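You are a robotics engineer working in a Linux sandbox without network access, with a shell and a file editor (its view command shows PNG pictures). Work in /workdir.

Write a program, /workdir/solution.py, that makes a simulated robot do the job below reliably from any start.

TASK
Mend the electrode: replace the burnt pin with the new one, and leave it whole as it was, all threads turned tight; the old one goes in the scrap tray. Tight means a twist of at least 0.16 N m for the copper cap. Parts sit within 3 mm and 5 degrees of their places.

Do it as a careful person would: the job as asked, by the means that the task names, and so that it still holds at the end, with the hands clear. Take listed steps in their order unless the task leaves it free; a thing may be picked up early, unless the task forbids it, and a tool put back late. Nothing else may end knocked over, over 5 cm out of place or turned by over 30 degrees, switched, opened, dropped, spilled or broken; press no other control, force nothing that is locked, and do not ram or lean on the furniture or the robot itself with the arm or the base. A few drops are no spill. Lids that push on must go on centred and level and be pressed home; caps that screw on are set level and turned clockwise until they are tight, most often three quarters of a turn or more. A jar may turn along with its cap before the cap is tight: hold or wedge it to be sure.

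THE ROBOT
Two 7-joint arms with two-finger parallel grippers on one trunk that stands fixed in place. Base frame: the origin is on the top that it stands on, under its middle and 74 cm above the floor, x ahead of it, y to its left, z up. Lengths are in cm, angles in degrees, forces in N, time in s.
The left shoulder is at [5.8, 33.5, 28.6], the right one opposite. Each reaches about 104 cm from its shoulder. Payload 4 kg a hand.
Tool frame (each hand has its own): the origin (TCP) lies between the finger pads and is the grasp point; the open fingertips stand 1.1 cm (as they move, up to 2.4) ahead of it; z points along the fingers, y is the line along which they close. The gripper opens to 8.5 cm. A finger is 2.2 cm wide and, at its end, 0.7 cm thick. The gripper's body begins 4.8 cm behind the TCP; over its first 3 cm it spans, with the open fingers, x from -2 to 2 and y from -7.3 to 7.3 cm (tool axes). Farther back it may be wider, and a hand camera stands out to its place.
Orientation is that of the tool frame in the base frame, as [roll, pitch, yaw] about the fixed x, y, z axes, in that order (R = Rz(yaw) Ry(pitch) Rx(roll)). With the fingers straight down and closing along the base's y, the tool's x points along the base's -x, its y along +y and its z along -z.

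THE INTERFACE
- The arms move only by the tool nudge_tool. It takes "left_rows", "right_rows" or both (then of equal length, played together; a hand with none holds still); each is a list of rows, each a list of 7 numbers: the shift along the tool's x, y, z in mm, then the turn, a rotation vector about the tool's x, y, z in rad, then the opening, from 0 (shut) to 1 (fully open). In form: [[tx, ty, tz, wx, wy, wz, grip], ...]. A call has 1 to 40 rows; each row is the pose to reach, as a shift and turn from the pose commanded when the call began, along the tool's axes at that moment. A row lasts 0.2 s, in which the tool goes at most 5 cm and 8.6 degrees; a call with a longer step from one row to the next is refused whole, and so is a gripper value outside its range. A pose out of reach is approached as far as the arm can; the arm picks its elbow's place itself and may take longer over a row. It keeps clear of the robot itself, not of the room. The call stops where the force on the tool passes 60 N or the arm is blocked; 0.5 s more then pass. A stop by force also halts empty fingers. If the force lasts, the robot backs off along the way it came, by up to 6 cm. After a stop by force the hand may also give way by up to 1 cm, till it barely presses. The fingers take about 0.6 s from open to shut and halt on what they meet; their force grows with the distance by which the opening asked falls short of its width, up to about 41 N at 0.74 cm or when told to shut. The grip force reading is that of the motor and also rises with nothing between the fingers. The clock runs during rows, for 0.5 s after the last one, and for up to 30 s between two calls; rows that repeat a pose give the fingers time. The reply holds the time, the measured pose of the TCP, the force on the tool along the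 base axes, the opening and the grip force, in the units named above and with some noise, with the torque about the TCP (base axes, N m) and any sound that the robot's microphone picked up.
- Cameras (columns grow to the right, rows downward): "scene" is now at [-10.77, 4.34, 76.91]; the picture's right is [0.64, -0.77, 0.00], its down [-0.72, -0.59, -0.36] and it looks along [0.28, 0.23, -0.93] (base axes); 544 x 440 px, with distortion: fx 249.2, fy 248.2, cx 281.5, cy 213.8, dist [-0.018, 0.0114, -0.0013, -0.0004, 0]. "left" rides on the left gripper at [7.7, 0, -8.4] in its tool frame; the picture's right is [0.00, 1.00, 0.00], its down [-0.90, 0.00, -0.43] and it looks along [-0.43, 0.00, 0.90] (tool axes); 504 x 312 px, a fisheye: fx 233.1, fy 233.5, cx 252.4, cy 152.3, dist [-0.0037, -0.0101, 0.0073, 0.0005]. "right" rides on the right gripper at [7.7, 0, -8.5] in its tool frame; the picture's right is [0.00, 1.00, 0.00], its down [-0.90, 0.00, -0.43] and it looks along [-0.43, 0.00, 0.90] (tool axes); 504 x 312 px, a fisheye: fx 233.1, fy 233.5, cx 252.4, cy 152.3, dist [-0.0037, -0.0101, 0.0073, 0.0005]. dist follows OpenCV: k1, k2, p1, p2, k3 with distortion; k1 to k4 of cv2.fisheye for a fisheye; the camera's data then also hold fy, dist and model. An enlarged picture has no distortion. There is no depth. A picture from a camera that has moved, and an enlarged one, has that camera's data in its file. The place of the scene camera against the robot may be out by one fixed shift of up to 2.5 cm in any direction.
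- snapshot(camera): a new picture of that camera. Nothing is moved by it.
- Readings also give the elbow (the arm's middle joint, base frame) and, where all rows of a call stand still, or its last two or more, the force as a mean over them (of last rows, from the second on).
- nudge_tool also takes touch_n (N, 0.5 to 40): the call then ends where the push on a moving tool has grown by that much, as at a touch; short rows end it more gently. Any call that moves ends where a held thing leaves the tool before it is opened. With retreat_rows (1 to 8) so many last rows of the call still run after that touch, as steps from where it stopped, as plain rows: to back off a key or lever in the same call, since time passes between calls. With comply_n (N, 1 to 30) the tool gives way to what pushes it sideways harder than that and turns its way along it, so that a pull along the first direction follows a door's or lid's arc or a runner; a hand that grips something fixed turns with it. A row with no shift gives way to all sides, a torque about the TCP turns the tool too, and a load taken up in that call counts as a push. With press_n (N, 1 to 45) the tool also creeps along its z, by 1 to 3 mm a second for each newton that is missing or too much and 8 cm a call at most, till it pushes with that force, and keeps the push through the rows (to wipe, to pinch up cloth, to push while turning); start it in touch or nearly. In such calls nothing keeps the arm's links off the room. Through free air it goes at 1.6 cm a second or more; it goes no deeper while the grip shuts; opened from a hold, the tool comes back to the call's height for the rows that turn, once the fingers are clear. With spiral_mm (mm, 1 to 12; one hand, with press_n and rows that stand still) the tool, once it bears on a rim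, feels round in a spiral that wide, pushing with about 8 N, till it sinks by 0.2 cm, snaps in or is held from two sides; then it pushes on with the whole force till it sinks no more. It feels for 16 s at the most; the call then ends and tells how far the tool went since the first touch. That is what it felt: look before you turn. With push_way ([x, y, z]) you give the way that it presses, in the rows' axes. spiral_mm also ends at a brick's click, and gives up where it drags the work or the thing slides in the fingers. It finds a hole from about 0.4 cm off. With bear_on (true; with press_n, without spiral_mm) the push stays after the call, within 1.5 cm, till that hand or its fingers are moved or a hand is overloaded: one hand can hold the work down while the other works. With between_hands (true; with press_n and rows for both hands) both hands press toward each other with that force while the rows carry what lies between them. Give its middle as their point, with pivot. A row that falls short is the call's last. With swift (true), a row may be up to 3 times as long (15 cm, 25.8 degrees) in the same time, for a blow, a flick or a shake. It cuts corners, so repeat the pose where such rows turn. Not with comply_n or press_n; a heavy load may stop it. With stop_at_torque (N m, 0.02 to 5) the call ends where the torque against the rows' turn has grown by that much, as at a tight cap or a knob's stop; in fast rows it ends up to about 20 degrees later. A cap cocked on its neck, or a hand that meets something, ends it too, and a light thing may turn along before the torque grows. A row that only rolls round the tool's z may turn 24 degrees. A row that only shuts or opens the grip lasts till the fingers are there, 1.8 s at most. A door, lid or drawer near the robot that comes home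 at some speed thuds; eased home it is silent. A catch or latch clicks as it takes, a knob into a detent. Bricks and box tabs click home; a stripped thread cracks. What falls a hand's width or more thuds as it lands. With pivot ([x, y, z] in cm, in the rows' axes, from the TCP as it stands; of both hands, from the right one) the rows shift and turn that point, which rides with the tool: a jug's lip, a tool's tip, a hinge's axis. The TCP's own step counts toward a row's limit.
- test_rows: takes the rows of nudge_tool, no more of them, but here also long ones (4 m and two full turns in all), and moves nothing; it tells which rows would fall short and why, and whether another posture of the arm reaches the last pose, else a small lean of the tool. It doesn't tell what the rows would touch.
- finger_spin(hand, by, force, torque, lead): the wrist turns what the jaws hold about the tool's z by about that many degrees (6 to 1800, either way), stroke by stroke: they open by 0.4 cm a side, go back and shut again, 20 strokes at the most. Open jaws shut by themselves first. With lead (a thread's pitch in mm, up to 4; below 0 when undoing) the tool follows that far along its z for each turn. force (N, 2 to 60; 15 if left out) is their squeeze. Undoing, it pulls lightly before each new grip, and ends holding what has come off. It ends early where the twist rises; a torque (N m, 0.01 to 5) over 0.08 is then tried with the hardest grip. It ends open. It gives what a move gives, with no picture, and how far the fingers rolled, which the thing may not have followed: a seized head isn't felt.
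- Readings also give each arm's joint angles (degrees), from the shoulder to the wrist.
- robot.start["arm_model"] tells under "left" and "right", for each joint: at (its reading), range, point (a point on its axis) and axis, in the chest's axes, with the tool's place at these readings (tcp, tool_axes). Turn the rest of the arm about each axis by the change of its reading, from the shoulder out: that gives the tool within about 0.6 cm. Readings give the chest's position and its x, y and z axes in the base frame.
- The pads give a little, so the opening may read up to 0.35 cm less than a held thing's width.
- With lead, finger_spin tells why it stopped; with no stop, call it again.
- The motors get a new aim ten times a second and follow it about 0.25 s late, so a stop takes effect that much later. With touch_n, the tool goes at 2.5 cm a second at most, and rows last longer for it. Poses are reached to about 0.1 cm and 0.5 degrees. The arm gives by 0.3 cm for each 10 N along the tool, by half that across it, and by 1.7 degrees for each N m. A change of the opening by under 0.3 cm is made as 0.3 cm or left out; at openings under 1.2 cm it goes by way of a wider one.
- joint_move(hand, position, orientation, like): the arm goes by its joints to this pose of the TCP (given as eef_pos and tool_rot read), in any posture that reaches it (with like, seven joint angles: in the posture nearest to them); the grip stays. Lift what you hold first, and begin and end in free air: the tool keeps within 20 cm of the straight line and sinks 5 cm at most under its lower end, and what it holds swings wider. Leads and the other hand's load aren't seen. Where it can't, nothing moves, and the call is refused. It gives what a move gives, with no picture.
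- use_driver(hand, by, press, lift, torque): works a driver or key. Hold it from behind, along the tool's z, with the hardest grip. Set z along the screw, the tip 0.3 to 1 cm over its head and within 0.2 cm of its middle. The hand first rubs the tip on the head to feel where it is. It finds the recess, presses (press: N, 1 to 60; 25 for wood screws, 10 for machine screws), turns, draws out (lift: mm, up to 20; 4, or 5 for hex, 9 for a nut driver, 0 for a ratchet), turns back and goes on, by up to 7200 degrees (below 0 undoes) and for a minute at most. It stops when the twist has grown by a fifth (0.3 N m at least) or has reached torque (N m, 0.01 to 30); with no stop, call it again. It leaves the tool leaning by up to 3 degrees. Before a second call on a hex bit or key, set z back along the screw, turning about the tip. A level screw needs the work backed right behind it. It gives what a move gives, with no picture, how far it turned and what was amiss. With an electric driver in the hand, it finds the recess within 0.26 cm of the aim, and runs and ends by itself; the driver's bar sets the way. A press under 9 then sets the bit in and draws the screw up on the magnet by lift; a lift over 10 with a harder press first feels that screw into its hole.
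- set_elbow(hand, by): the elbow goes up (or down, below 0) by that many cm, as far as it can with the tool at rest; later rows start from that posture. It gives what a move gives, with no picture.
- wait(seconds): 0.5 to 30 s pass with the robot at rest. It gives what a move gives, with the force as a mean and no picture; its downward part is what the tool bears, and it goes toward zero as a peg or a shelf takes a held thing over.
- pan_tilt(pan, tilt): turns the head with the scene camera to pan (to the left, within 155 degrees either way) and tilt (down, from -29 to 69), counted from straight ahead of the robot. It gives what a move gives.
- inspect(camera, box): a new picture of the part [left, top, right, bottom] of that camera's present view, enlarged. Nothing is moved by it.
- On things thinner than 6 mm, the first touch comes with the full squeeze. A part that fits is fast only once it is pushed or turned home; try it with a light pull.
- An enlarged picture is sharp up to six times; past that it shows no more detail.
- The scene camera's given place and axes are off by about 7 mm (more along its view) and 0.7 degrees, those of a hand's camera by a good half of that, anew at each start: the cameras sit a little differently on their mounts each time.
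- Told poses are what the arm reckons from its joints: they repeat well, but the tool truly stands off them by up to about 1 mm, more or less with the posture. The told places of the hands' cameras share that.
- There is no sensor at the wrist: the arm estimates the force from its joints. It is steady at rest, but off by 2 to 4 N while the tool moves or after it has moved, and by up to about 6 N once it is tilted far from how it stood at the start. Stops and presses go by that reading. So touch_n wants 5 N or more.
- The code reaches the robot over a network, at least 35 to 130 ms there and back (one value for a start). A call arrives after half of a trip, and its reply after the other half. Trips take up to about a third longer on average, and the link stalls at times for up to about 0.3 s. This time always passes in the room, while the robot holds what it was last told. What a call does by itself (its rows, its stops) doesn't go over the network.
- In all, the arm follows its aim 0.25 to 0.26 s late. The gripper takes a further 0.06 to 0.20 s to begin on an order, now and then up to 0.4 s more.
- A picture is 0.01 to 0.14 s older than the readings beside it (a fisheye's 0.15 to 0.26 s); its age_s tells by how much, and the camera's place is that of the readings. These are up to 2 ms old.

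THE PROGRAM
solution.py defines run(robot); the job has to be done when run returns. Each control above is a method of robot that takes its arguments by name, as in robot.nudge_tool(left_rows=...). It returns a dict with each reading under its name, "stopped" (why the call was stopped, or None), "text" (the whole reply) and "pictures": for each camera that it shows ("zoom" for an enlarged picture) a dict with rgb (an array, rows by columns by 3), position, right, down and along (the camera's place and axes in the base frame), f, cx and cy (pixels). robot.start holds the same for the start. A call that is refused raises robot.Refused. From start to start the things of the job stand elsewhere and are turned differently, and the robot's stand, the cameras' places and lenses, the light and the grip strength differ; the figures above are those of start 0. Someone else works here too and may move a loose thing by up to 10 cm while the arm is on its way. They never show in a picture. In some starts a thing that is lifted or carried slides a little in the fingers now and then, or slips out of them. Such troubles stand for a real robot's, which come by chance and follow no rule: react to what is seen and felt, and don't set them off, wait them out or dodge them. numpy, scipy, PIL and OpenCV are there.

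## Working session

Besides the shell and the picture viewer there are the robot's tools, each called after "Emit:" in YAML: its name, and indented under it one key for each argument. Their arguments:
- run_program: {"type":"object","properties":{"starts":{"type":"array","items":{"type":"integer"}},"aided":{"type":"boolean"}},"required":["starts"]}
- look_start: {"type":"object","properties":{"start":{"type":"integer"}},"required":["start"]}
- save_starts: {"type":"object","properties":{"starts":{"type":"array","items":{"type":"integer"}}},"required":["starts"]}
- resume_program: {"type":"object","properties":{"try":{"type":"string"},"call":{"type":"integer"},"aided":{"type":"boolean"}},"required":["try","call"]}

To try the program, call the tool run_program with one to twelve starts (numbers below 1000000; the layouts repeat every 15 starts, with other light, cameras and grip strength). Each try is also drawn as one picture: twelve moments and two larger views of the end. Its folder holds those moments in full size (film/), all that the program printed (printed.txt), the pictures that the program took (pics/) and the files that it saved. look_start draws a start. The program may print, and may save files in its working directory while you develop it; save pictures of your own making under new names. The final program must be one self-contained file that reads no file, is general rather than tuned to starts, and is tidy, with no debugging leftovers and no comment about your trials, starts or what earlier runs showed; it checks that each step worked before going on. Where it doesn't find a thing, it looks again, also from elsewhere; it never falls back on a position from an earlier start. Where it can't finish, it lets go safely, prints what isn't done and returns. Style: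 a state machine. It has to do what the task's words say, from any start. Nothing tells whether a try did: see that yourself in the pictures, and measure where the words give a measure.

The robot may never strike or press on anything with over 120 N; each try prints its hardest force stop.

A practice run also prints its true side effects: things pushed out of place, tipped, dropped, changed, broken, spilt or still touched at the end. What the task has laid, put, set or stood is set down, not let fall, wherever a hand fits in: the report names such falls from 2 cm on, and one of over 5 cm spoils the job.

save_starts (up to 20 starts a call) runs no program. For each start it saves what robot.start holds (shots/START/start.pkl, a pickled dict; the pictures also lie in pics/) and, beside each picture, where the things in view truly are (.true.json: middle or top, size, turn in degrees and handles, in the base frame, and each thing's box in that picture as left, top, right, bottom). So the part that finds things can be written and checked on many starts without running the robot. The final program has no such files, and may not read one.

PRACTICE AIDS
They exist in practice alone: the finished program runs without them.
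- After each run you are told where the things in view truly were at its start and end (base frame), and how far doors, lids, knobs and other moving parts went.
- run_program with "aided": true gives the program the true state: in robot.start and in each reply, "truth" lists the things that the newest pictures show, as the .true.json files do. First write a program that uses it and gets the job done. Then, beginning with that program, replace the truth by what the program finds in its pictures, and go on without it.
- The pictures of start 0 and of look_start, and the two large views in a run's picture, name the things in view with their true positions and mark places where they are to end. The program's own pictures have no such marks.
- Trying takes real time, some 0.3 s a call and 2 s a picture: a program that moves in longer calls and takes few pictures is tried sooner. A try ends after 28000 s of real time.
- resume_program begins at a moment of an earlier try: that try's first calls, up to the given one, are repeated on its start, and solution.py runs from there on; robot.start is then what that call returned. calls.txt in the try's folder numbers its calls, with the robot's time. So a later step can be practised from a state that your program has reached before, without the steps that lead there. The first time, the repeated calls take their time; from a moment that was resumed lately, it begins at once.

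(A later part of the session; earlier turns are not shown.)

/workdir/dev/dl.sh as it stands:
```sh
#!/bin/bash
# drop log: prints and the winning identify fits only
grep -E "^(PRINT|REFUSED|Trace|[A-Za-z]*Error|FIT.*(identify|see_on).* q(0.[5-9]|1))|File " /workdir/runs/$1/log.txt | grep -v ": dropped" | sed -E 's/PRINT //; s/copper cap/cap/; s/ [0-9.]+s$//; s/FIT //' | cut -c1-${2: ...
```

Emit:
run_program:
  starts: [1,7,5,13]
  aided: true

```text
start 1: the program ran to its end; ended at 285 s after 159 calls; force stops 0; side effects: none; picture: runs/029_start1/film.png
truly, at the start (base frame, cm): pin middle [18.5, 1.3, 2.8], turned -58.0 degrees; copper cap middle [14.5, 8.0, 8.5], turned 90.0 degrees; burnt pin middle [14.5, 8.0, 9.1], turned 90.0 degrees; scrap top [15.5, -8.0, 0.4], turned 90.0 degrees; scrap tray middle [15.5, -8.0, 1.4], turned 90.0 degrees; pin stand middle [16.5, 23.0, 0.8], turned 90.0 degrees
truly, at the end (base frame, cm): pin middle [18.5, 1.3, 2.8], turned -58.0 degrees; copper cap middle [4.3, 12.5, 1.8], turned 10.0 degrees; burnt pin middle [6.0, -0.3, 0.7], turned -157.0 degrees; scrap top [15.5, -8.0, 0.4], turned 90.0 degrees; scrap tray middle [15.5, -8.0, 1.4], turned 90.0 degrees; pin stand middle [16.5, 23.0, 0.8], turned 90.0 degrees; electrode leaflet middle [-21.8, 4.2, 13.3], turned 99.0 degrees
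truly, parts that move: sample box right lid wing turns from 90 (shut) to 0 (open) degrees: 0 at the start, 0 to 0 on the way, 0 at the end; sample box right back ear turns from 90 (shut) to 0 (open) degrees: 0 at the start, 0 to 0 on the way, 0 at the end; sample box lid flap turns from 90 (shut) to 0 (open) degrees: 0 at the start, 0 to 0 on the way, 0 at the end; sample box lid turns from 90 (shut) to 0 (open) degrees: -0 at the start, -0 to -0 on the way, -0 at the end; sample box back wall turns from 90 (shut) to 0 (open) degrees: -0 at the start, -0 to -0 on the way, -0 at the end
Not finished: the burnt pin is not in the scrap tray; the ne

start 7: the program ran to its end; ended at 771 s after 511 calls; force stops 0; side effects: none; picture: runs/029_start7/film.png
truly, at the start (base frame, cm): pin middle [22.3, 24.8, 2.8], turned 105.0 degrees; copper cap middle [14.5, 18.0, 8.5], turned 90.0 degrees; burnt pin middle [14.5, 18.0, 9.1], turned 90.0 degrees; scrap top [15.5, 2.0, 0.4], turned 90.0 degrees; scrap tray middle [15.5, 2.0, 1.4], turned 90.0 degrees; pin stand middle [16.5, 33.0, 0.8], turned 90.0 degrees
truly, at the end (base frame, cm): pin middle [14.5, 18.0, 9.1], turned 124.0 degrees; copper cap middle [14.5, 18.0, 8.5], turned 30.0 degrees; burnt pin middle [15.5, 2.3, 1.1], turned -70.0 degrees; scrap top [15.5, 2.0, 0.4], turned 90.0 degrees; scrap tray middle [15.5, 2.0, 1.4], turned 90.0 degrees; pin stand middle [16.5, 33.0, 0.8], turned 90.0 degrees; electrode leaflet middle [-21.8, 12.9, 13.3], turned 105.0 degrees
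truly, parts that move: sample box lid flap turns from 90 (shut) to 0 (open) degrees: 0 at the start, 0 to 0 on the way, 0 at the end; sample box right back ear turns from 90 (shut) to 0 (open) degrees: 0 at the start, 0 to 0 on the way, 0 at the end; sample box right side turns from 90 (shut) to 0 (open) degrees: 0 at the start, 0 to 0 on the way, 0 at the end; sample box lid turns from 90 (shut) to 0 (open) degrees: -0 at the start, -0 to -0 on the way, -0 at the end; sample box back wall turns from 90 (shut) to 0 (open) degrees: -0 at the start, -0 to -0 on the way, -0 at the end; sample box left lid wing turns from 90 (shut) to 0 (open) degrees: 0 at the start, 0 to 0 on the way, 0 at the end
Done: the new pin is in, the cap is tight and the burnt pin

start 5: the program ran to its end; ended at 725 s after 478 calls; force stops 0; side effects: none; picture: runs/029_start5/film.png
truly, at the start (base frame, cm): pin middle [14.4, 17.8, 2.8], turned -66.0 degrees; copper cap middle [19.5, 23.0, 8.5], turned 90.0 degrees; burnt pin middle [19.5, 23.0, 9.1], turned 90.0 degrees; scrap top [20.5, 7.0, 0.4], turned 90.0 degrees; pin stand middle [21.5, 38.0, 0.8], turned 90.0 degrees; scrap tray middle [20.5, 7.0, 1.4], turned 90.0 degrees
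truly, at the end (base frame, cm): pin middle [19.5, 23.0, 9.1], turned 27.0 degrees; copper cap middle [19.5, 23.0, 8.5], turned 30.0 degrees; burnt pin middle [20.2, 6.9, 1.1], turned -170.0 degrees; scrap top [20.5, 7.0, 0.4], turned 90.0 degrees; scrap tray middle [20.5, 7.0, 1.4], turned 90.0 degrees; pin stand middle [21.8, 39.8, 0.8], turned 90.0 degrees
truly, parts that move: sample box lid flap turns from 90 (shut) to 0 (open) degrees: 0 at the start, 0 to 0 on the way, 0 at the end
Done: the new pin is in, the cap is tight and the burnt pin

start 13: the program ran to its end; ended at 625 s after 961 calls; force stops 0; side effects: none; picture: runs/029_start13/film.png
truly, at the start (base frame, cm): pin middle [2.7, 10.7, 2.8], turned -106.0 degrees; copper cap middle [14.5, -2.0, 8.5], turned 90.0 degrees; burnt pin middle [14.5, -2.0, 9.1], turned 90.0 degrees; scrap top [15.5, -18.0, 0.4], turned 90.0 degrees; scrap tray middle [15.5, -18.0, 1.4], turned 90.0 degrees; pin stand middle [16.5, 13.0, 0.8], turned 90.0 degrees
truly, at the end (base frame, cm): pin middle [22.3, 5.9, 0.7], turned 90.0 degrees; copper cap middle [4.5, -12.5, 1.8], turned 150.0 degrees; burnt pin middle [15.7, -17.9, 1.1], turned -110.0 degrees; scrap top [15.5, -18.0, 0.4], turned 90.0 degrees; pin stand middle [16.5, 13.0, 0.8], turned 90.0 degrees; scrap tray middle [15.5, -18.0, 1.4], turned 90.0 degrees; electrode leaflet middle [-20.5, 3.2, 13.3], turned 101.0 degrees
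truly, parts that move: sample box right lid wing turns from 90 (shut) to 0 (open) degrees: 0 at the start, 0 to 0 on the way, 0 at the end; sample box lid flap turns from 90 (shut) to 0 (open) degrees: 0 at the start, 0 to 0 on the way, 0 at the end; sample box lid turns from 90 (shut) to 0 (open) degrees: -0 at the start, -0 to -0 on the way, -0 at the end; sample box right back ear turns from 90 (shut) to 0 (open) degrees: 0 at the start, 0 to 0 on the way, 0 at the end
Not finished: the new pin is not in the electrode; the cap i
```

```bash
cd /workdir; for s in 1 7 5 13; do echo == $s; dev/dl.sh 029_start$s 110 | awk '/DROP/{c=1} c' | grep -v "^DROP" | head -36; done
```

```text
== 1
  truth burnt pin [6.0, -0.3, 0.7] 90
21 identify PIN q0.79 [4.92 2.20 0.71] tilt 89.7 yaw 23  ERR [0.02 -0.07 0.03] tilt 90 burnt pin
take_burnt: neither hand can get at the burnt pin
take_burnt: neither hand can get at the burnt pin
Not finished: the burnt pin is not in the scrap tray; the new pin is not in the electrode; the cap is not scre
== 7
  truth burnt pin [5.8, 24.9, 0.7] 90
13 identify PIN q0.81 [4.73 22.27 0.70] tilt 90.2 yaw 160  ERR [-0.11 -0.00 -0.01] tilt 90 burnt pin
  pick makeshift True lean -35 left w 4.64
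take_burnt: the burnt pin is no longer where it was
19 identify PIN q0.72 [0.43 18.47 0.69] tilt 89.7 yaw -164  ERR [-0.04 0.27 0.01] tilt 90 burnt pin
20 identify PIN q0.53 [0.09 19.00 0.38] tilt 31.1 yaw 94  ERR [1.84 -1.91 2.08] tilt 90 burnt pin
22 identify PIN q0.87 [0.38 18.44 0.70] tilt 90.0 yaw -164  ERR [-0.10 0.23 0.00] tilt 90 burnt pin
  pick makeshift True lean 45 right w 1.40
  truth burnt pin [17.9, 25.2, 0.7] 90
26 identify PIN q0.83 [15.13 25.14 0.70] tilt 89.3 yaw 96  ERR [0.02 0.22 0.03] tilt 90 burnt pin
  pick makeshift True lean -0 right w 0.92
30 identify PIN q0.83 [18.13 -10.67 0.69] tilt 88.8 yaw 90  ERR [0.03 0.24 0.05] tilt 90 burnt pin
  truth pin [13.5, 12.5, 5.0] 0
take_new: the right arm was stopped: stopped in row 3 (right hand): the held thing left the tool; the commande
36 identify PIN q0.89 [13.39 12.55 2.20] tilt 0.0 yaw 0  ERR [-0.11 0.05 0.00] tilt 0 pin
  truth pin [13.0, 20.6, 2.9] 90
40 identify PIN q0.85 [14.16 23.29 2.89] tilt 90.6 yaw -28  ERR [-0.14 0.21 -0.04] tilt 90 pin
  pick makeshift True lean -15 right w 6.40
take_new: the new pin is no longer where it was
  pick makeshift True lean -15 right w 2.68
47 identify PIN q0.86 [12.78 1.47 1.09] tilt 89.6 yaw 110  ERR [-0.09 0.13 0.02] tilt 90 burnt pin
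48 identify PIN q0.86 [12.78 1.48 1.07] tilt 88.6 yaw 110  ERR [-0.08 0.13 0.03] tilt 90 burnt pin
50 identify PIN q0.83 [18.81 -9.46 0.69] tilt 90.5 yaw 83  ERR [-0.11 0.21 -0.04] tilt 90 pin
  pick makeshift False lean -35 right w 0.96
  truth pin [19.8, 12.8, 2.8] 0
55 identify PIN q0.91 [19.68 12.91 0.00] tilt 0.0 yaw 0  ERR [-0.12 0.11 0.00] tilt 0 pin
58 see_on_electrode PIN q0.92 [14.38 18.05 6.28] tilt 0.1 yaw 0  ERR [-0.12 0.05 -0.02] tilt 0 pin
66 see_on_electrode CAP q0.92 [14.35 18.06 7.14] tilt 0.2 yaw -0  ERR [-0.15 0.05 -0.01] tilt 0 cap
67 see_on_electrode CAP q0.93 [14.35 18.04 6.70] tilt 0.1 yaw -0  ERR [-0.14 0.04 -0.05] tilt 0 cap
Done: the new pin is in, the cap is tight and the burnt pin lies in the scrap tray.
== 5
  truth burnt pin [16.4, 14.5, 2.8] 0
11 identify PIN q0.89 [16.44 14.58 0.00] tilt 0.0 yaw 0  ERR [0.04 0.08 0.00] tilt 0 burnt pin
  pick makeshift False lean -15 right w 0.96
  truth burnt pin [21.1, 30.5, 0.7] 90
15 identify PIN q0.78 [18.70 31.98 0.69] tilt 90.0 yaw 60  ERR [0.03 0.10 -0.01] tilt 90 burnt pin
  pick makeshift True lean 15 right w 0.00
take_burnt: the fingers missed the burnt pin
take_burnt: the right arm was stopped: stopped in row 3 (right hand): the held thing left the tool; the comman
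20 identify PIN q0.76 [19.57 32.73 0.69] tilt 90.2 yaw 50  ERR [0.02 0.14 -0.02] tilt 90 burnt pin
  pick makeshift True lean 0 right w 0.96
24 identify PIN q0.83 [15.32 -2.71 0.70] tilt 90.1 yaw 30  ERR [0.01 0.06 -0.01] tilt 90 burnt pin
  truth pin [17.6, 35.5, 1.5] 118
31 identify PIN q0.83 [19.73 9.97 1.10] tilt 90.4 yaw 10  ERR [0.01 0.31 -0.03] tilt 90 burnt pin
32 identify PIN q0.58 [19.57 11.17 1.95] tilt 102.8 yaw 10  ERR [-0.16 1.58 0.24] tilt 90 burnt pin
35 identify PIN q0.92 [20.08 35.29 2.69] tilt 118.5 yaw -97  ERR [0.04 0.09 -0.15] tilt 118 pin
  pick makeshift False lean 30 right w 0.96
39 identify PIN q0.84 [19.82 9.56 1.09] tilt 89.4 yaw 10  ERR [0.10 -0.10 0.02] tilt 90 burnt pin
40 identify PIN q0.84 [19.82 9.56 1.08] tilt 89.2 yaw 10  ERR [0.10 -0.10 0.02] tilt 90 burnt pin
42 identify PIN q0.85 [18.24 -4.39 0.69] tilt 89.7 yaw 71  ERR [0.08 -0.03 0.01] tilt 90 pin
  pick makeshift False lean -35 right w 0.93
  truth pin [23.5, 15.9, 2.8] 0
48 identify PIN q0.79 [19.81 9.76 1.10] tilt 90.4 yaw 10  ERR [0.09 0.10 -0.02] tilt 90 burnt pin
50 identify PIN q0.90 [23.55 15.98 0.00] tilt 0.0 yaw 0  ERR [0.05 0.08 0.00] tilt 0 pin
  truth pin [21.0, 15.5, 2.8] 0
54 identify PIN q0.85 [19.77 9.77 1.10] tilt 90.4 yaw 10  ERR [0.05 0.11 -0.02] tilt 90 burnt pin
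56 identify PIN q0.88 [21.09 15.61 0.00] tilt 0.0 yaw 0  ERR [0.09 0.11 0.00] tilt 0 pin
59 see_on_electrode PIN q0.90 [19.54 23.03 6.26] tilt 0.3 yaw 0  ERR [0.02 0.04 -0.04] tilt 0 pin
67 see_on_electrode CAP q0.82 [19.56 23.04 7.08] tilt 0.3 yaw -0  ERR [0.05 0.04 -0.07] tilt 0 cap
68 see_on_electrode CAP q0.90 [19.54 23.03 6.62] tilt 0.1 yaw 60  ERR [0.04 0.03 -0.13] tilt 0 cap
Done: the new pin is in, the cap is tight and the burnt pin lies in the scrap tray.
== 13
  truth burnt pin [15.5, -8.4, 2.4] 148
24 identify PIN q0.92 [16.00 -6.86 4.84] tilt 151.0 yaw -23  ERR [0.00 0.27 -0.01] tilt 148 burnt pin
25 identify PIN q0.61 [16.48 -5.85 7.09] tilt 150.7 yaw -23  ERR [0.54 1.26 2.24] tilt 148 burnt pin
28 identify PIN q0.92 [16.09 -6.85 4.89] tilt 147.5 yaw -23  ERR [0.11 0.13 0.13] tilt 148 burnt pin
36 identify PIN q0.68 [16.08 -6.80 5.38] tilt 164.9 yaw -36  ERR [0.21 0.97 0.28] tilt 148 burnt pin
37 identify PIN q0.54 [15.73 -7.53 2.28] tilt 13.9 yaw 145  ERR [0.52 1.47 2.60] tilt 148 burnt pin
42 identify PIN q0.90 [16.02 -6.93 4.74] tilt 147.8 yaw -12  ERR [0.21 0.01 -0.03] tilt 148 burnt pin
  pick makeshift True lean -35 left w 1.40
  truth burnt pin [7.3, 14.0, 0.7] 90
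46 identify PIN q0.88 [7.16 11.21 0.69] tilt 89.7 yaw 173  ERR [0.19 -0.01 0.01] tilt 90 burnt pin
  pick makeshift True lean 15 left w 1.36
50 identify PIN q0.85 [19.81 6.71 0.69] tilt 89.1 yaw 76  ERR [0.12 0.01 0.03] tilt 90 burnt pin
  truth pin [19.8, -7.2, 0.7] 90
57 identify PIN q0.85 [13.16 -16.99 1.08] tilt 89.3 yaw 70  ERR [0.09 -0.06 0.02] tilt 90 burnt pin
58 identify PIN q0.83 [13.18 -17.01 1.17] tilt 89.1 yaw 70  ERR [0.11 -0.08 0.11] tilt 90 burnt pin
60 identify PIN q0.84 [13.16 -16.98 1.08] tilt 89.4 yaw 70  ERR [0.08 -0.05 0.01] tilt 90 burnt pin
61 identify PIN q0.53 [13.21 -17.17 1.86] tilt 104.0 yaw 72  ERR [0.10 -0.08 0.08] tilt 90 burnt pin
63 identify PIN q0.80 [19.74 -4.40 0.69] tilt 89.9 yaw 1  ERR [-0.01 0.00 -0.00] tilt 90 pin
  pick makeshift True lean 15 left w 0.96
67 identify PIN q0.90 [19.62 10.03 0.69] tilt 89.6 yaw 93  ERR [0.22 0.07 0.01] tilt 90 pin
  pick makeshift False lean -35 left w 2.52
take_new: the new pin is no longer where it was
71 identify PIN q0.89 [23.81 3.52 0.70] tilt 90.2 yaw -27  ERR [0.15 0.02 -0.01] tilt 90 pin
take_new: the new pin is nowhere to be seen
While stopping: the left arm fell short of its aim
Not finished: the new pin is not in the electrode; the cap is not screwed on tight.
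```

```bash
cd /workdir/dev && wc -l src/* && cat src/e_job.py
```

```text
  232 src/a_geometry.py
  191 src/b_vision.py
  282 src/c_bench.py
  188 src/d_arm.py
  718 src/e_job.py
 1611 total


# ------------------------------------------------------------------------- looking and handling

# One way to do a step.  make() gives the tool's pose from what is known by then; the hand needs room
# there at that opening, and comes down from rise cm higher; then: further poses that it must manage.
Option = namedtuple("Option", "cost make opening rise then", defaults=(0.0, ()))

LOOK_HEIGHT = 18.0
LEANS = (0, -15, 15, -35, 30, 45, 55)


def pads_at(R, point, width, contact):
    """The tool pose with that tool point over the point, and the pads' lowest corner as low."""
    lowest = fingertip(width) * R[2, 2] - 1.1 * abs(R[2, 0])
    return Pose([*(point - R @ contact)[:2], point[2] - lowest], R)


def lies(pose):
    return 30 < pose.tilt < 150


def lean_cost(lean):
    """A cost for leaning the hand so far at the bench, which its camera or its wrist then nears."""
    return np.interp(wrap(lean), [-46, -36, 0, 46, 58], [3.0, 0.8, 0.0, 0.8, 1.5], np.inf, np.inf)


def slant_of(grasp):
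    """How far a held part's axis is from pointing back along the fingers."""
    return np.degrees(np.arctan2(grasp.axis[0], -grasp.axis[2]))


class Handler:
    """Finds, picks up and puts down the loose parts, with one arm at a time."""

    def __init__(self, robot):
        self.arms = [Arm(robot, "right"), Arm(robot, "left")]
        self.arm = self.worker = None
        self.cap, self.burnt, self.new = Cap("copper cap"), Pin("burnt pin", False), Pin("new pin", True)
        self.bench = Bench([self.cap, self.burnt, self.new])
        self.failed_grips, self.makeshift = [], False

    def use(self, arm):
        """Parks the other arm and brings this one over the bench."""
        if arm is not self.arm:
            for idle in [self.arm] if self.arm else [other for other in self.arms if other is not arm]:
                idle.park()
            self.arm = arm
            arm.swing_to([26.0, 0.0, 28.0], 0.0)
        if not arm.calibrated:
            arm.calibrate()

    # Planning

    def routes(self, goal):
        """Waypoints to the goal: up, across at the lowest height that is clear, and down.

        The first way goes straight across, the second upright and round the front of the robot.
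        """
        arm = self.arm
        points = hand_points(round(arm.width, 1))
        if arm.load:
            points = np.vstack([points, arm.grasp(arm.load.shape.cloud)])
        for detour in (False, True):
            for z in np.arange(goal.p[2], 32.0, 1.5):
                way = [arm.aim.at_height(max(z, arm.aim.p[2])), goal.at_height(z)]
                if detour:
                    first, last = (Pose(pose.p, tool_axes(azimuth_of(pose))) for pose in way)
                    way[1:1] = [first, arm.halfway(first, last), last]
                poses = way[:1] + [pose for leg in pairwise(way) for pose in arm.path(*leg, 2.0, 12.0)]
                gaps = self.bench.gaps(np.vstack([pose(points) for pose in poses]))
                if gaps[:-len(ROBOT_BLOCKS)].min() > 1.2 and gaps.min() > 0.0:
                    yield way + [goal]
                    break

    def strain(self, pose, points, but):
        """A cost for how near the hand comes to things and how awkward the pose is for the arm."""
        twist, placed = abs(self.arm.twist(pose)), pose(points)
        if twist > 150 or placed[:, 2].min() < 0.1:
            return np.inf
        gaps = self.bench.gaps(placed, but)
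        if gaps.min() < 0.1:
            return np.inf
        wrist = np.linalg.norm((pose(-28.0 * UP) - self.arm.base)[:2])
        return ((np.maximum(1.5 - gaps, 0.0) ** 2).sum() + 0.6 * (twist / 150) ** 2
                + 0.2 * max(25.0 - wrist, 0.0) + 0.5 * max(10.0 - pose(self.arm.mount.p)[2], 0.0))

    def ranked(self, options, but):
        """Yields the options for which the hand has room, with their poses, the best first.

        Once one has been passed over, those that are much like it go to the back.
        """
        arm, poses = self.arm, [option.make() for option in options]
        marks = np.array([pose([[0.0, 0.0, -28.0], [9.0, 0.0, -9.0]]) for pose in poses])
        costs, weighed = np.array([option.cost for option in options], float), set()
        while np.isfinite(costs).any():
            best = int(np.argmin(costs))
            option, pose = options[best], poses[best]
            if best in weighed:
                yield option, pose
                unlike = np.linalg.norm(marks - marks[best], axis=2).max(1)
                costs += np.where(unlike < 1.5, np.inf, unlike < 6.0)
            else:
                weighed.add(best)
                points = hand_points(round(option.opening, 1), but.width if but else None)
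                cost = self.strain(pose, points, but)
                for later in option.then if cost < np.inf else ():
                    cost = max(cost, self.strain(later, points, but))
                costs[best] += cost + abs(arm.twist(pose) - arm.twist(arm.aim)) / 600

    def go_best(self, options, but=None):
        """Takes the hand to the start of the best option that it can do; None if there is none."""
        arm = self.arm
        for option, pose in islice(self.ranked(list(options), but), 40):
            for way in self.routes(pose.shifted(UP * option.rise)):
                if arm.reaches([*way, pose, *option.then]):
                    for waypoint in way:
                        if mismatch(arm.aim, waypoint) > 0.15:
                            arm.move(waypoint, 1.5 if waypoint is way[-1] else 2.5)
                    return option
        return None

    def hover(self, place, azimuth=None, height=LOOK_HEIGHT):
        """Brings the camera over a place, on the side of that azimuth if it can; False if not."""
        azimuth = azimuth_of(self.arm.aim) if azimuth is None else azimuth
        inward = unit((np.array([22.0, 0.0, 0.0]) - place) * [1, 1, 0])
        poses = [(Pose(place + inward * back, tool_axes(azimuth + by)).at_height(height),
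                  abs(by) / 60 + back / 4) for back in (0, 5, 10) for by in range(-180, 180, 30)]
        options = [Option(cost, lambda pose=pose: pose, self.arm.width) for pose, cost in poses]
        return self.go_best(options) is not None

    def lookouts(self, place):
        """Goes round a place and then all round the electrode, and yields a view at each stop."""
        centre, azimuth = self.bench.electrode.p, azimuth_of(self.arm.aim)
        stops = [(place, azimuth + by, LOOK_HEIGHT) for by in (0, 110, -110)]
        stops += [(centre + 13.0 * heading(way), by, 24.0)
                  for by in (0, 90 * self.arm.side) for way in (90, -90, 180, 0)]
        for stop in stops:
            if self.hover(*stop):
                yield self.glance()

    # Looking

    def glance(self):
        """A wide view, from which the map of the bench and the tray's place are kept up."""
        view, bench = self.arm.snapshot(), self.bench
        if bench.tray is None or tray_shares(view, bench.tray)[1] > 0.12:
            bench.tray = tray_pose(view) or bench.tray
        bench.observe(view)
        return view

    def hiding(self, part):
        others = [(other.shape, other.pose) for other in self.bench.parts
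                  if other.pose and other is not part]
        return others + [(BODY, self.bench.electrode)]

    def copper_blobs(self, view, part):
        """Rays to the copper patches that no known thing accounts for, the likeliest first."""
        others = [other.cloud() for other in self.bench.parts if other.pose and other is not part]
        mask = view.copper & ~view.hand_shadow() & ~view.shadow(others) & ~self.bench.electrode_shadow(view)
        ranked = []
        for ray, area in view.blobs(mask, part.heart):
            point, ratio = view.along(ray, part.heart), abs(np.log(area / part.area))
            away = np.linalg.norm(point - self.bench.electrode.p)
            if point[0] > -4.0 and away < 40.0 and ratio < 2.3:
                ranked.append((ratio + away / 20, ray))
        return [ray for _, ray in sorted(ranked, key=lambda item: item[0])]

    def identify(self, part, view, ray):
        """Whether the part rests, one way or another, where that ray of the view comes down."""
        close = self.arm.zoom(view.along(ray, part.heart + 0.5), 5.5)
        if close is None:
            return False
        tops = {top for z in (1.0, PLATE_TOP + 1.0) for top in self.bench.supports(view.along(ray, z))}
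        best, best_share = None, GOOD_FIT
        for turns, blur in part.stances():
            shifts = lattice(span(0.9, blur / 40), span(0.9, blur / 40), [0.0])
            for top in tops:
                starts = [part.resting(R, view, ray, top) for R in turns]
                pose, share = fit([close], part.shape, starts, shifts, part.spread(starts[0]),
                                  hiding=self.hiding(part), blur=blur)
                if share > best_share and part.looks_right(close, pose):
                    best, best_share = pose, share
            if best_share > GOOD_FIT + 0.15:
                break
        part.pose = best or part.pose
        return best is not None

    def recheck(self, part):
        """Whether the part is still about where it was; its pose is then made exact."""
        close = self.arm.zoom(part.middle(), 3.6)
        if close is None:
            return False
        shifts = lattice(span(0.5, 0.04), span(0.5, 0.04), [0.0])
        pose, share = fit([close], part.shape, [part.pose], shifts, part.spread(part.pose),
                          hiding=self.hiding(part))
        if share > GOOD_FIT - 0.1:
            part.pose = pose
        return share > GOOD_FIT - 0.1

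    def see_on_electrode(self, part):
        """Whether the part sits on the electrode, seated or not; its pose is then made exact."""
        seat = self.bench.electrode.p + UP * part.seat
        close = self.arm.zoom(seat + UP * 2.5, 3.8)
        if close is None:
            return False
        starts = [Pose(seat, R) for R in part.spins()]
        shifts = lattice(span(0.18, 0.06), span(0.18, 0.06), np.arange(-0.12, 2.2, 0.06))
        pose, share = fit([close], part.shape, starts, shifts, part.spread(starts[0]),
                          hiding=self.hiding(part))
        if share > GOOD_FIT and part.looks_right(close, pose):
            part.pose = pose
            return True
        return False

    def spot(self, part, view):
        """Whether the part can be made out from where the hand is now."""
        place = part.pose.p if part.pose else part.lost_at
        if place is not None and np.linalg.norm((place - self.bench.electrode.p)[:2]) < 3.0:
            if self.see_on_electrode(part):
                return True
        elif part.pose and self.recheck(part):
            return True
        part.pose, part.lost_at = None, place
        return any(self.identify(part, view, ray) for ray in self.copper_blobs(view, part)[:3])

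    def find(self, part):
        place = part.pose.p if part.pose else part.lost_at
        views = self.lookouts(self.bench.electrode.p if place is None else place)
        if not any(self.spot(part, view) for view in views):
            raise Setback(f"the {part.name} is nowhere to be seen")

    def find_tray(self):
        place = (self.bench.tray or self.bench.electrode).p
        for view in self.lookouts(place):
            pose = tray_pose(view)
            if pose:
                self.bench.tray = pose
                return view
        raise Setback("the scrap tray is nowhere to be seen")

    def see_grasp(self):
        """Measures how the load sits in the fingers now, as it may have slid."""
        arm = self.arm
        if not self.makeshift:
            close = arm.zoom((arm.tool @ arm.grasp)(UP * arm.load.shape.length / 2), 3.4)
            arm.grasp = close.tool.inverse() @ arm.load.in_fingers(close, close.tool @ arm.grasp)

    # Picking up

    def grip_pose(self, part, azimuth, lean, aside=(0.0, 0.0, 0.0)):
        """The tool pose for a grip, moved aside; the azimuth counts from the part's own direction."""
        pose, shape = part.pose, part.shape
        width = shape.length if lies(pose) and azimuth % 180 == 90 else part.width
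        facing = azimuth + bearing(pose.axis if lies(pose) else pose.R[:, 0])
        R = tool_axes(facing, lean)
        if lies(pose):
            along = shape.length / 2 if azimuth % 180 else part.hold_lying
            point = pose(UP * along) - UP * 0.8 * shape.radius.max()
            contact = [-np.clip(R[2, 0] / 0.3, -1, 1) * 1.1, 0.0, fingertip(width)]
        else:
            point = pose(UP * (part.hold_upright if pose.tilt < 90 else 2.3))
            contact = [0.0, 0.0, fingertip(width) - 1.0]
        return pads_at(R, point + turn(UP * facing) @ aside, width, contact)

    def grips(self, part, askew):
        """The ways to take the part.  A fallen one is best taken aslant, so that it can be stood up.

        Askew grips are for where the others have no room, and serve only to move the part clear.
        """
        cloud, middle, fallen = part.cloud(), part.middle(), lies(part.pose)
        azimuths, asides = range(0, 360, 180 if fallen else part.symmetry), np.zeros((1, 3))
        if askew:
            raised = np.arange(0.0, 0.3 * part.width if fallen else 1.9, 0.6)
            azimuths, asides = range(0, 360, 30), lattice([-0.6, 0.0, 0.6], [-0.35, 0.0, 0.35], raised)
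        for azimuth, lean, aside in product(azimuths, LEANS, asides):
            make = partial(self.grip_pose, part, azimuth, lean, aside)
            pose = make()
            slant = 0.0 if askew or part is self.burnt else slant_of(pose.inverse() @ part.pose)
            later = min(16.0, *(more + lean_cost(slant - tilt) for tilt, more in part.rests.items()))
            sight = self.bench.electrode.inverse()(segment(pose(self.arm.mount.p), middle, 15)[0])
            blind = BODY.holds(sight, -1.0).any() and not self.bench.on_electrode(part.pose)
            cost = (lean_cost(lean) + later + min(abs(slant), 40.0) / 25 + 1.5 * blind
                    + np.linalg.norm(aside) + (askew and azimuth % 90 > 0)
                    + 3.0 * sum(mismatch(pose, other) < 1.0 for other in self.failed_grips))
            opening = max(np.ptp(cloud @ pose.R[:, 1]) + 1.2, part.width + 1.7)
            rise = max(cloud[:, 2].max() + 1.5 - pose(UP * fingertip(part.width))[2], 3.0) + 1.0
            yield Option(cost, make, opening, rise, [pose.shifted(UP * 9.0)])

    def hold(self, part):
        """Takes note that the shut fingers hold the part, which they centre and square."""
        arm = self.arm
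        grasp = arm.tool.inverse() @ part.pose
        if not self.makeshift:
            spin = 30.0 if arm.width > part.width + 0.25 else 0.0
            R = turn([0.0, -slant_of(grasp), 0.0]) @ np.diag([1.0, -1.0, -1.0]) @ turn(UP * spin)
< truncated lines 304-386 >
...et_down(self):
        """Puts the load on a free spot: standing if it can, else with its top toward the open front."""
        arm, part, options = self.arm, self.arm.load, []
        tilts = {slant_of(arm.grasp) - arm.lean_taken: 16.0, **({} if self.makeshift else part.rests)}
        for spot, cost in self.bench.spots(part, self.worker.base):
            for option in self.puts(spot, tilts, 4.5, cost):
                pose = option.make() @ arm.grasp
                options.append(option._replace(cost=option.cost + 4.0 * lies(pose) * (1.0 - pose.axis[0])))
        if not self.touch_down(self.carry(options), 1.2, 6.0):
            self.bench.mark_taken((arm.tool @ arm.grasp).p)
            raise Setback(f"the {part.name} met something above the bench")
        self.let_go()
        if part.pose.tilt < 10:
            part.pose = Pose(part.pose.p * [1, 1, 0], turn(UP * bearing(part.pose.R[:, 0])))
        else:
            part.pose, part.lost_at = None, part.middle()


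# ---------------------------------------------------------------------------- the state machine

class Job(Handler):
    """Each state is a method that does one step and returns the name of the next state.

    A state that meets a setback is followed by the one that AFTER_SETBACK names, if the hand is
    empty, or else by itself; the states that take a part all begin by looking where it is.
    """

    AFTER_SETBACK = {"stow_cap": "unscrew", "scrap": "take_burnt", "insert": "take_new",
                     "put_cap": "take_cap", "tighten": "take_cap"}
    MAX_VISITS = 12

    def __init__(self, robot):
        super().__init__(robot)
        self.cap_yaw = None
        self.scrapped = self.seated = self.tight = False

    def survey(self):
        self.use(self.arms[0])
        for y, azimuth in ((8, 0), (-10, 0), (22, 0), (8, 70), (-8, 70)):
            if self.hover(np.array([21.0, y, 0.0]), azimuth, 26.0) and self.spot_electrode(self.glance()):
                break
        else:
            raise Setback("the electrode is nowhere to be seen")
        if self.bench.tray is None:
            self.find_tray()
        self.worker = max(self.arms, key=lambda arm: min(
            np.linalg.norm(self.bench.electrode.p - arm.base) - 5.0,
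            np.linalg.norm(self.bench.tray.p - arm.base)))
        return "measure"

    def spot_electrode(self, view):
        blobs = view.blobs(view.copper & ~view.hand_shadow(), 7.0)
        for ray, area in sorted(blobs, key=lambda blob: abs(np.log(blob[1] / 18.0)))[:3]:
            point = view.along(ray, 7.0)
            close = self.arm.zoom(point, 6.0) if area > 6.0 and point[0] > 3.0 else None
            if close:
                shifts = lattice(span(2.5, 0.06), span(2.5, 0.06), [0.0])
                pose, share = fit([close], WHOLE, [Pose(point * [1, 1, 0])], shifts, [0.5, 0.5, 0, 0, 0, 0])
                if share > GOOD_FIT:
                    self.place_electrode(plate_pose(view, pose.p))
                    return True
        return False

    def place_electrode(self, pose):
        self.bench.electrode = pose
        self.cap.pose, self.burnt.pose = pose.shifted(UP * CAP_SEAT), pose.shifted(UP * PIN_SEAT)

    def measure(self):
        """Fixes the electrode's axis from three sides, and makes sure that the new pin is there."""
        self.use(self.worker)
        electrode, places = self.bench.electrode, []
        middle = bearing(electrode.p - self.arm.base)
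        starts = [Pose(self.cap.pose.p, R) for R in self.cap.spins()]
        shifts = lattice(span(0.6, 0.04), span(0.6, 0.04), [0.0])
        for by in (-120, 0, 120):
            if self.hover(electrode.p, middle + by * self.arm.side, 16.0):
                close = self.arm.zoom(electrode.p + UP * 8.0, 3.8)
                pose, share = fit([close], CAP, starts, shifts, [0.5, 0.5, 0.02, 0.0, 0.0, 3.0],
                                  hiding=self.hiding(self.cap))
                if share > GOOD_FIT:
                    places.append(pose.p * [1, 1, 0])
                    self.cap_yaw = bearing(pose.R[:, 0])
                view = self.glance()
                if self.new.pose is None:
                    self.spot(self.new, view)
        if not places:
            return "survey"
        self.place_electrode(Pose(np.mean(places, axis=0), electrode.R))
        if self.new.pose is None:
            self.find(self.new)
        return "unscrew"

    def straddle_cap(self, stroke):
        """Lowers the open fingers beside two flats of the cap, where such strokes are free."""
        arm, cap = self.arm, self.cap
        cap.pose = Pose(self.bench.electrode.p + UP * cap.pose.p[2], turn(UP * bearing(cap.pose.R[:, 0])))
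        arm.grip(4.5)
        starts = [self.grip_pose(cap, azimuth, 0.0) for azimuth in range(0, 360, 60)]
        option = self.go_best([Option(0.0, lambda start=start: start, 4.5, 6.5,
                                      [start.rolled(stroke * share) for share in (0.33, 0.67, 1.0)])
                               for start in starts if abs(arm.twist(start) - stroke) < 150], cap)
        if option is None:
            raise Setback("the hand can't turn round the cap")
        arm.move(option.make().shifted(UP * 3.2), 1.5)
        if not arm.lower(option.make(), 8.0, 0.25):
            raise Setback("the hand met something on its way down to the cap")

    def grip_flats(self, opening):
        self.arm.grip(opening)
        if abs(self.arm.width - self.cap.width) > 0.15:
            raise Setback("the fingers are not on the cap's flats")

    def unscrew(self):
        """Turns the cap back, stroke by stroke, till it follows a light pull."""
        self.use(self.worker)
        self.find(self.cap)
        if not self.bench.on_electrode(self.cap.pose):
            return "take_burnt"
        arm = self.arm
        self.straddle_cap(-120.0)
        for _ in range(15):
            self.grip_flats(0.0)
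            low = arm.tool.p[2]
            if not arm.roll(-120.0):
                raise Setback("the cap does not turn")
            turned = arm.aim
            arm.play([turned.shifted(UP * 0.4)] * 3)
            if arm.tool.p[2] - low > 0.3:
                self.cap.pose = arm.tool @ Pose(UP * (fingertip(arm.width) + self.cap.hold_upright),
                                                np.diag([1.0, -1.0, -1.0]))
                self.makeshift = False
                self.hold(self.cap)
                self.lift(PIN_TOP)
                return "stow_cap"
            arm.play([turned.shifted(UP * PITCH / 3)])
            arm.grip(4.5)
            arm.roll(120.0)
        raise Setback("the cap does not come off")

    def stow_cap(self):
        self.set_down()
        return "take_burnt"

    def fetch(self, part):
        """Picks the part up, with the other arm if the working one can't get at it."""
        for arm in sorted(self.arms, key=lambda arm: arm is not self.worker):
            if arm is not self.arm:
                self.use(arm)
                self.find(part)
            if self.pick_up(part):
                return
        raise Setback(f"neither hand can get at the {part.name}")

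    def must_regrip(self):
        """Whether the load is in the wrong hand, or sits too badly in it to be fitted."""
        arm = self.arm
        return (arm is not self.worker or abs(slant_of(arm.grasp)) > 37 or self.makeshift
                or abs(arm.width - arm.load.width) > 0.15)

    def scrap_in_tray(self):
        """Whether a look into the tray shows a pin's collar lying there."""
        view = self.find_tray()
        return any(self.bench.in_tray(view.along(ray, 1.1)) for ray in self.copper_blobs(view, self.burnt))

    def take_burnt(self):
        self.use(self.worker)
        if self.burnt.pose is None and self.scrap_in_tray():
            self.scrapped = True
            return "finish" if self.tight else "take_new"
        self.scrapped = False
        self.find(self.burnt)
        self.fetch(self.burnt)
        return "scrap"

    def scrap(self):
        """Rests the burnt pin on the tray's floor, lying or well tilted, and lets go."""
        if self.makeshift:
            self.set_down()
            return "take_burnt"
        self.find_tray()
        tray = self.bench.tray
        tilts = {90: 0.0, -90: 0.0, 70: 0.3, -70: 0.3, 50: 0.5, -50: 0.5, 40: 1.2, -40: 1.2}
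        options = [option for along in (0.0, -2.0, 2.0)
                   for option in self.puts(tray([0.0, along, TRAY_FLOOR]), tilts, 5.0, abs(along) / 6)]
        option = self.carry(options)
        red, other = tray_shares(self.arm.snapshot(), tray)
        if other > 0.35 * (red + other):
            raise Setback("the scrap tray is no longer where it was")
        if not self.touch_down(option, 1.0, 6.0):
            raise Setback("the burnt pin met something above the tray's floor")
        self.let_go()
        self.burnt.pose, self.burnt.lost_at = None, tray.p
        return "take_burnt"

    def take_new(self):
        self.use(self.worker)
        self.find(self.new)
        pose = self.new.pose
        self.seated = self.bench.on_electrode(pose) and pose.p[2] < PIN_SEAT + 0.3 and pose.tilt < 5
        if self.seated:
            return "take_cap"
        self.fetch(self.new)
        return "insert"

    def put_on_electrode(self, height, clear):
        """Lowers the load down the electrode's axis to that height, feeling for it if it sticks."""
        arm, part = self.arm, self.arm.load
        if self.must_regrip():
            self.set_down()
            return
        azimuths = self.cap_yaw + np.arange(0, 360, part.symmetry)
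        place, near = self.bench.electrode.p + UP * height, clear + 0.6 - height
        option = self.carry(self.puts(place, {0: 0.0}, near + 1.4, azimuths=azimuths))
        for spiral in (1.5, 2.0, 3.0, 5.0):
            if self.touch_down(option, near, 7.0):
                break
            arm.play([arm.aim] * 2, press_n=10.0, spiral_mm=spiral, push_way=(arm.aim.R.T @ -UP).tolist())
            self.see_grasp()
            near = arm.tool.p[2] - option.make().p[2] + 0.4
            if near < 0.75:
                break
            arm.move(arm.aim.shifted(UP * 0.4), 0.4)
        else:
            self.makeshift = True
            self.lift(clear)
            self.remeasure()
            raise Setback(f"the {part.name} does not go down on the electrode")
        self.let_go()

    def remeasure(self):
        """Fixes the electrode's axis anew from beside it, with the arm as it is now."""
        arm, electrode = self.arm, self.bench.electrode
        arm.move(arm.aim.shifted(-3.5 * heading(azimuth_of(arm.aim))), 2.0)
        close = arm.zoom(electrode.p + UP * 7.0, 3.8)
        hiding = [(arm.load.shape, arm.tool @ arm.grasp)] + self.hiding(None)[:-1]
        shifts = lattice(span(0.4, 0.03), span(0.4, 0.03), [0.0])
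        pose, share = fit([close], BODY, [electrode], shifts, [0.3, 0.3, 0, 0, 0, 0], hiding=hiding)
        if share > GOOD_FIT:
            self.bench.electrode = pose

    def insert(self):
        self.put_on_electrode(PIN_SEAT, NECK_TOP)
        return "take_new"

    def take_cap(self):
        self.use(self.worker)
        self.find(self.cap)
        pose = self.cap.pose
        level = pose.p[2] < THREAD_START + 0.35 and pose.tilt < 3
        if self.bench.on_electrode(pose) and (level or pose.p[2] < THREAD_START - 0.05):
            return "tighten"
        self.fetch(self.cap)
        return "put_cap"

    def put_cap(self):
        self.put_on_electrode(THREAD_START, PIN_TOP)
        return "take_cap"

    def meets_resistance(self, angle):
        """Turns the cap on; True once it holds so fast that its flats wedge the jaws apart."""
        arm, width = self.arm, self.arm.width
        end = azimuth_of(arm.aim) - angle
        for _ in range(6):
            left = wrap(azimuth_of(arm.aim) - end)
            if left < 2.0:
                break
            if not arm.roll(left, 10.0, stop_at_torque=0.4) and arm.width < width + 0.05:
                arm.roll(4.0, 2.0)
            if arm.width >= width + 0.05:
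                return True
        return False

    def tighten(self):
        """Screws the cap on till it resists.  It is tight if it is then down on its seat."""
        arm, foot = self.arm, self.cap.pose.p[2]
        self.straddle_cap(120.0)
        for _ in range(12):
            self.grip_flats(2.7)
            arm.play([arm.aim.shifted(UP * -0.12)])
            resisted = self.meets_resistance(120.0)
            if resisted:
                break
            sunk = np.clip(foot - CAP_SEAT, 0.0, PITCH / 3)
            foot -= sunk
            arm.play([arm.aim.shifted(UP * (0.12 - sunk))])
            arm.grip(4.5)
            arm.roll(-120.0)
        self.let_go()
        self.find(self.cap)
        self.tight = resisted and self.cap.pose.p[2] < CAP_SEAT + 0.2
        return "take_burnt" if self.tight else "unscrew" if resisted else "take_cap"

    def finish(self):
        self.clear_hands()
        print("Done: the new pin is in, the cap is tight and the burnt pin lies in the scrap tray.")
        return None

    def recover(self, state):
        """Frees the fingers unless they carry something, and names the state to go on with."""
        arm = self.arm
        if arm and arm.load:
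            return state if state in self.AFTER_SETBACK else {
                self.cap: "put_cap" if self.seated else "stow_cap", self.burnt: "scrap", self.new: "insert"}[arm.load]
        if arm and arm.opening < arm.width - 0.1:
            self.let_go()
        return self.AFTER_SETBACK.get(state, state)

    def clear_hands(self):
        if self.arm and self.arm.aim.p[2] < 24.0:
            self.arm.move(self.arm.aim.at_height(24.0), 2.0)

    def give_up(self, robot):
        """Puts down what is held, draws the hand back and tells what is left to do."""
        for step in (self.set_down, self.set_down, self.clear_hands):
            try:
                if step == self.clear_hands or (self.arm and self.arm.load):
                    step()
            except (Setback, robot.Refused) as trouble:
                print(f"While stopping: {trouble}")
        steps = {"the burnt pin is not in the scrap tray": self.scrapped,
                 "the new pin is not in the electrode": self.seated,
                 "the cap is not screwed on tight": self.tight}
        print("Not finished: " + "; ".join(step for step, done in steps.items() if not done) + ".")


def run(robot):
    job = Job(robot)
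    state, failed, visits = "survey", False, Counter()
    while state:
        visits[state] += 1
        if visits[state] > job.MAX_VISITS:
            job.give_up(robot)
            return
        try:
            if failed:
                failed, state = False, job.recover(state)
            state = getattr(job, state)()
        except (Setback, robot.Refused) as trouble:
            print(f"{state}: {trouble}")
            failed = True
```

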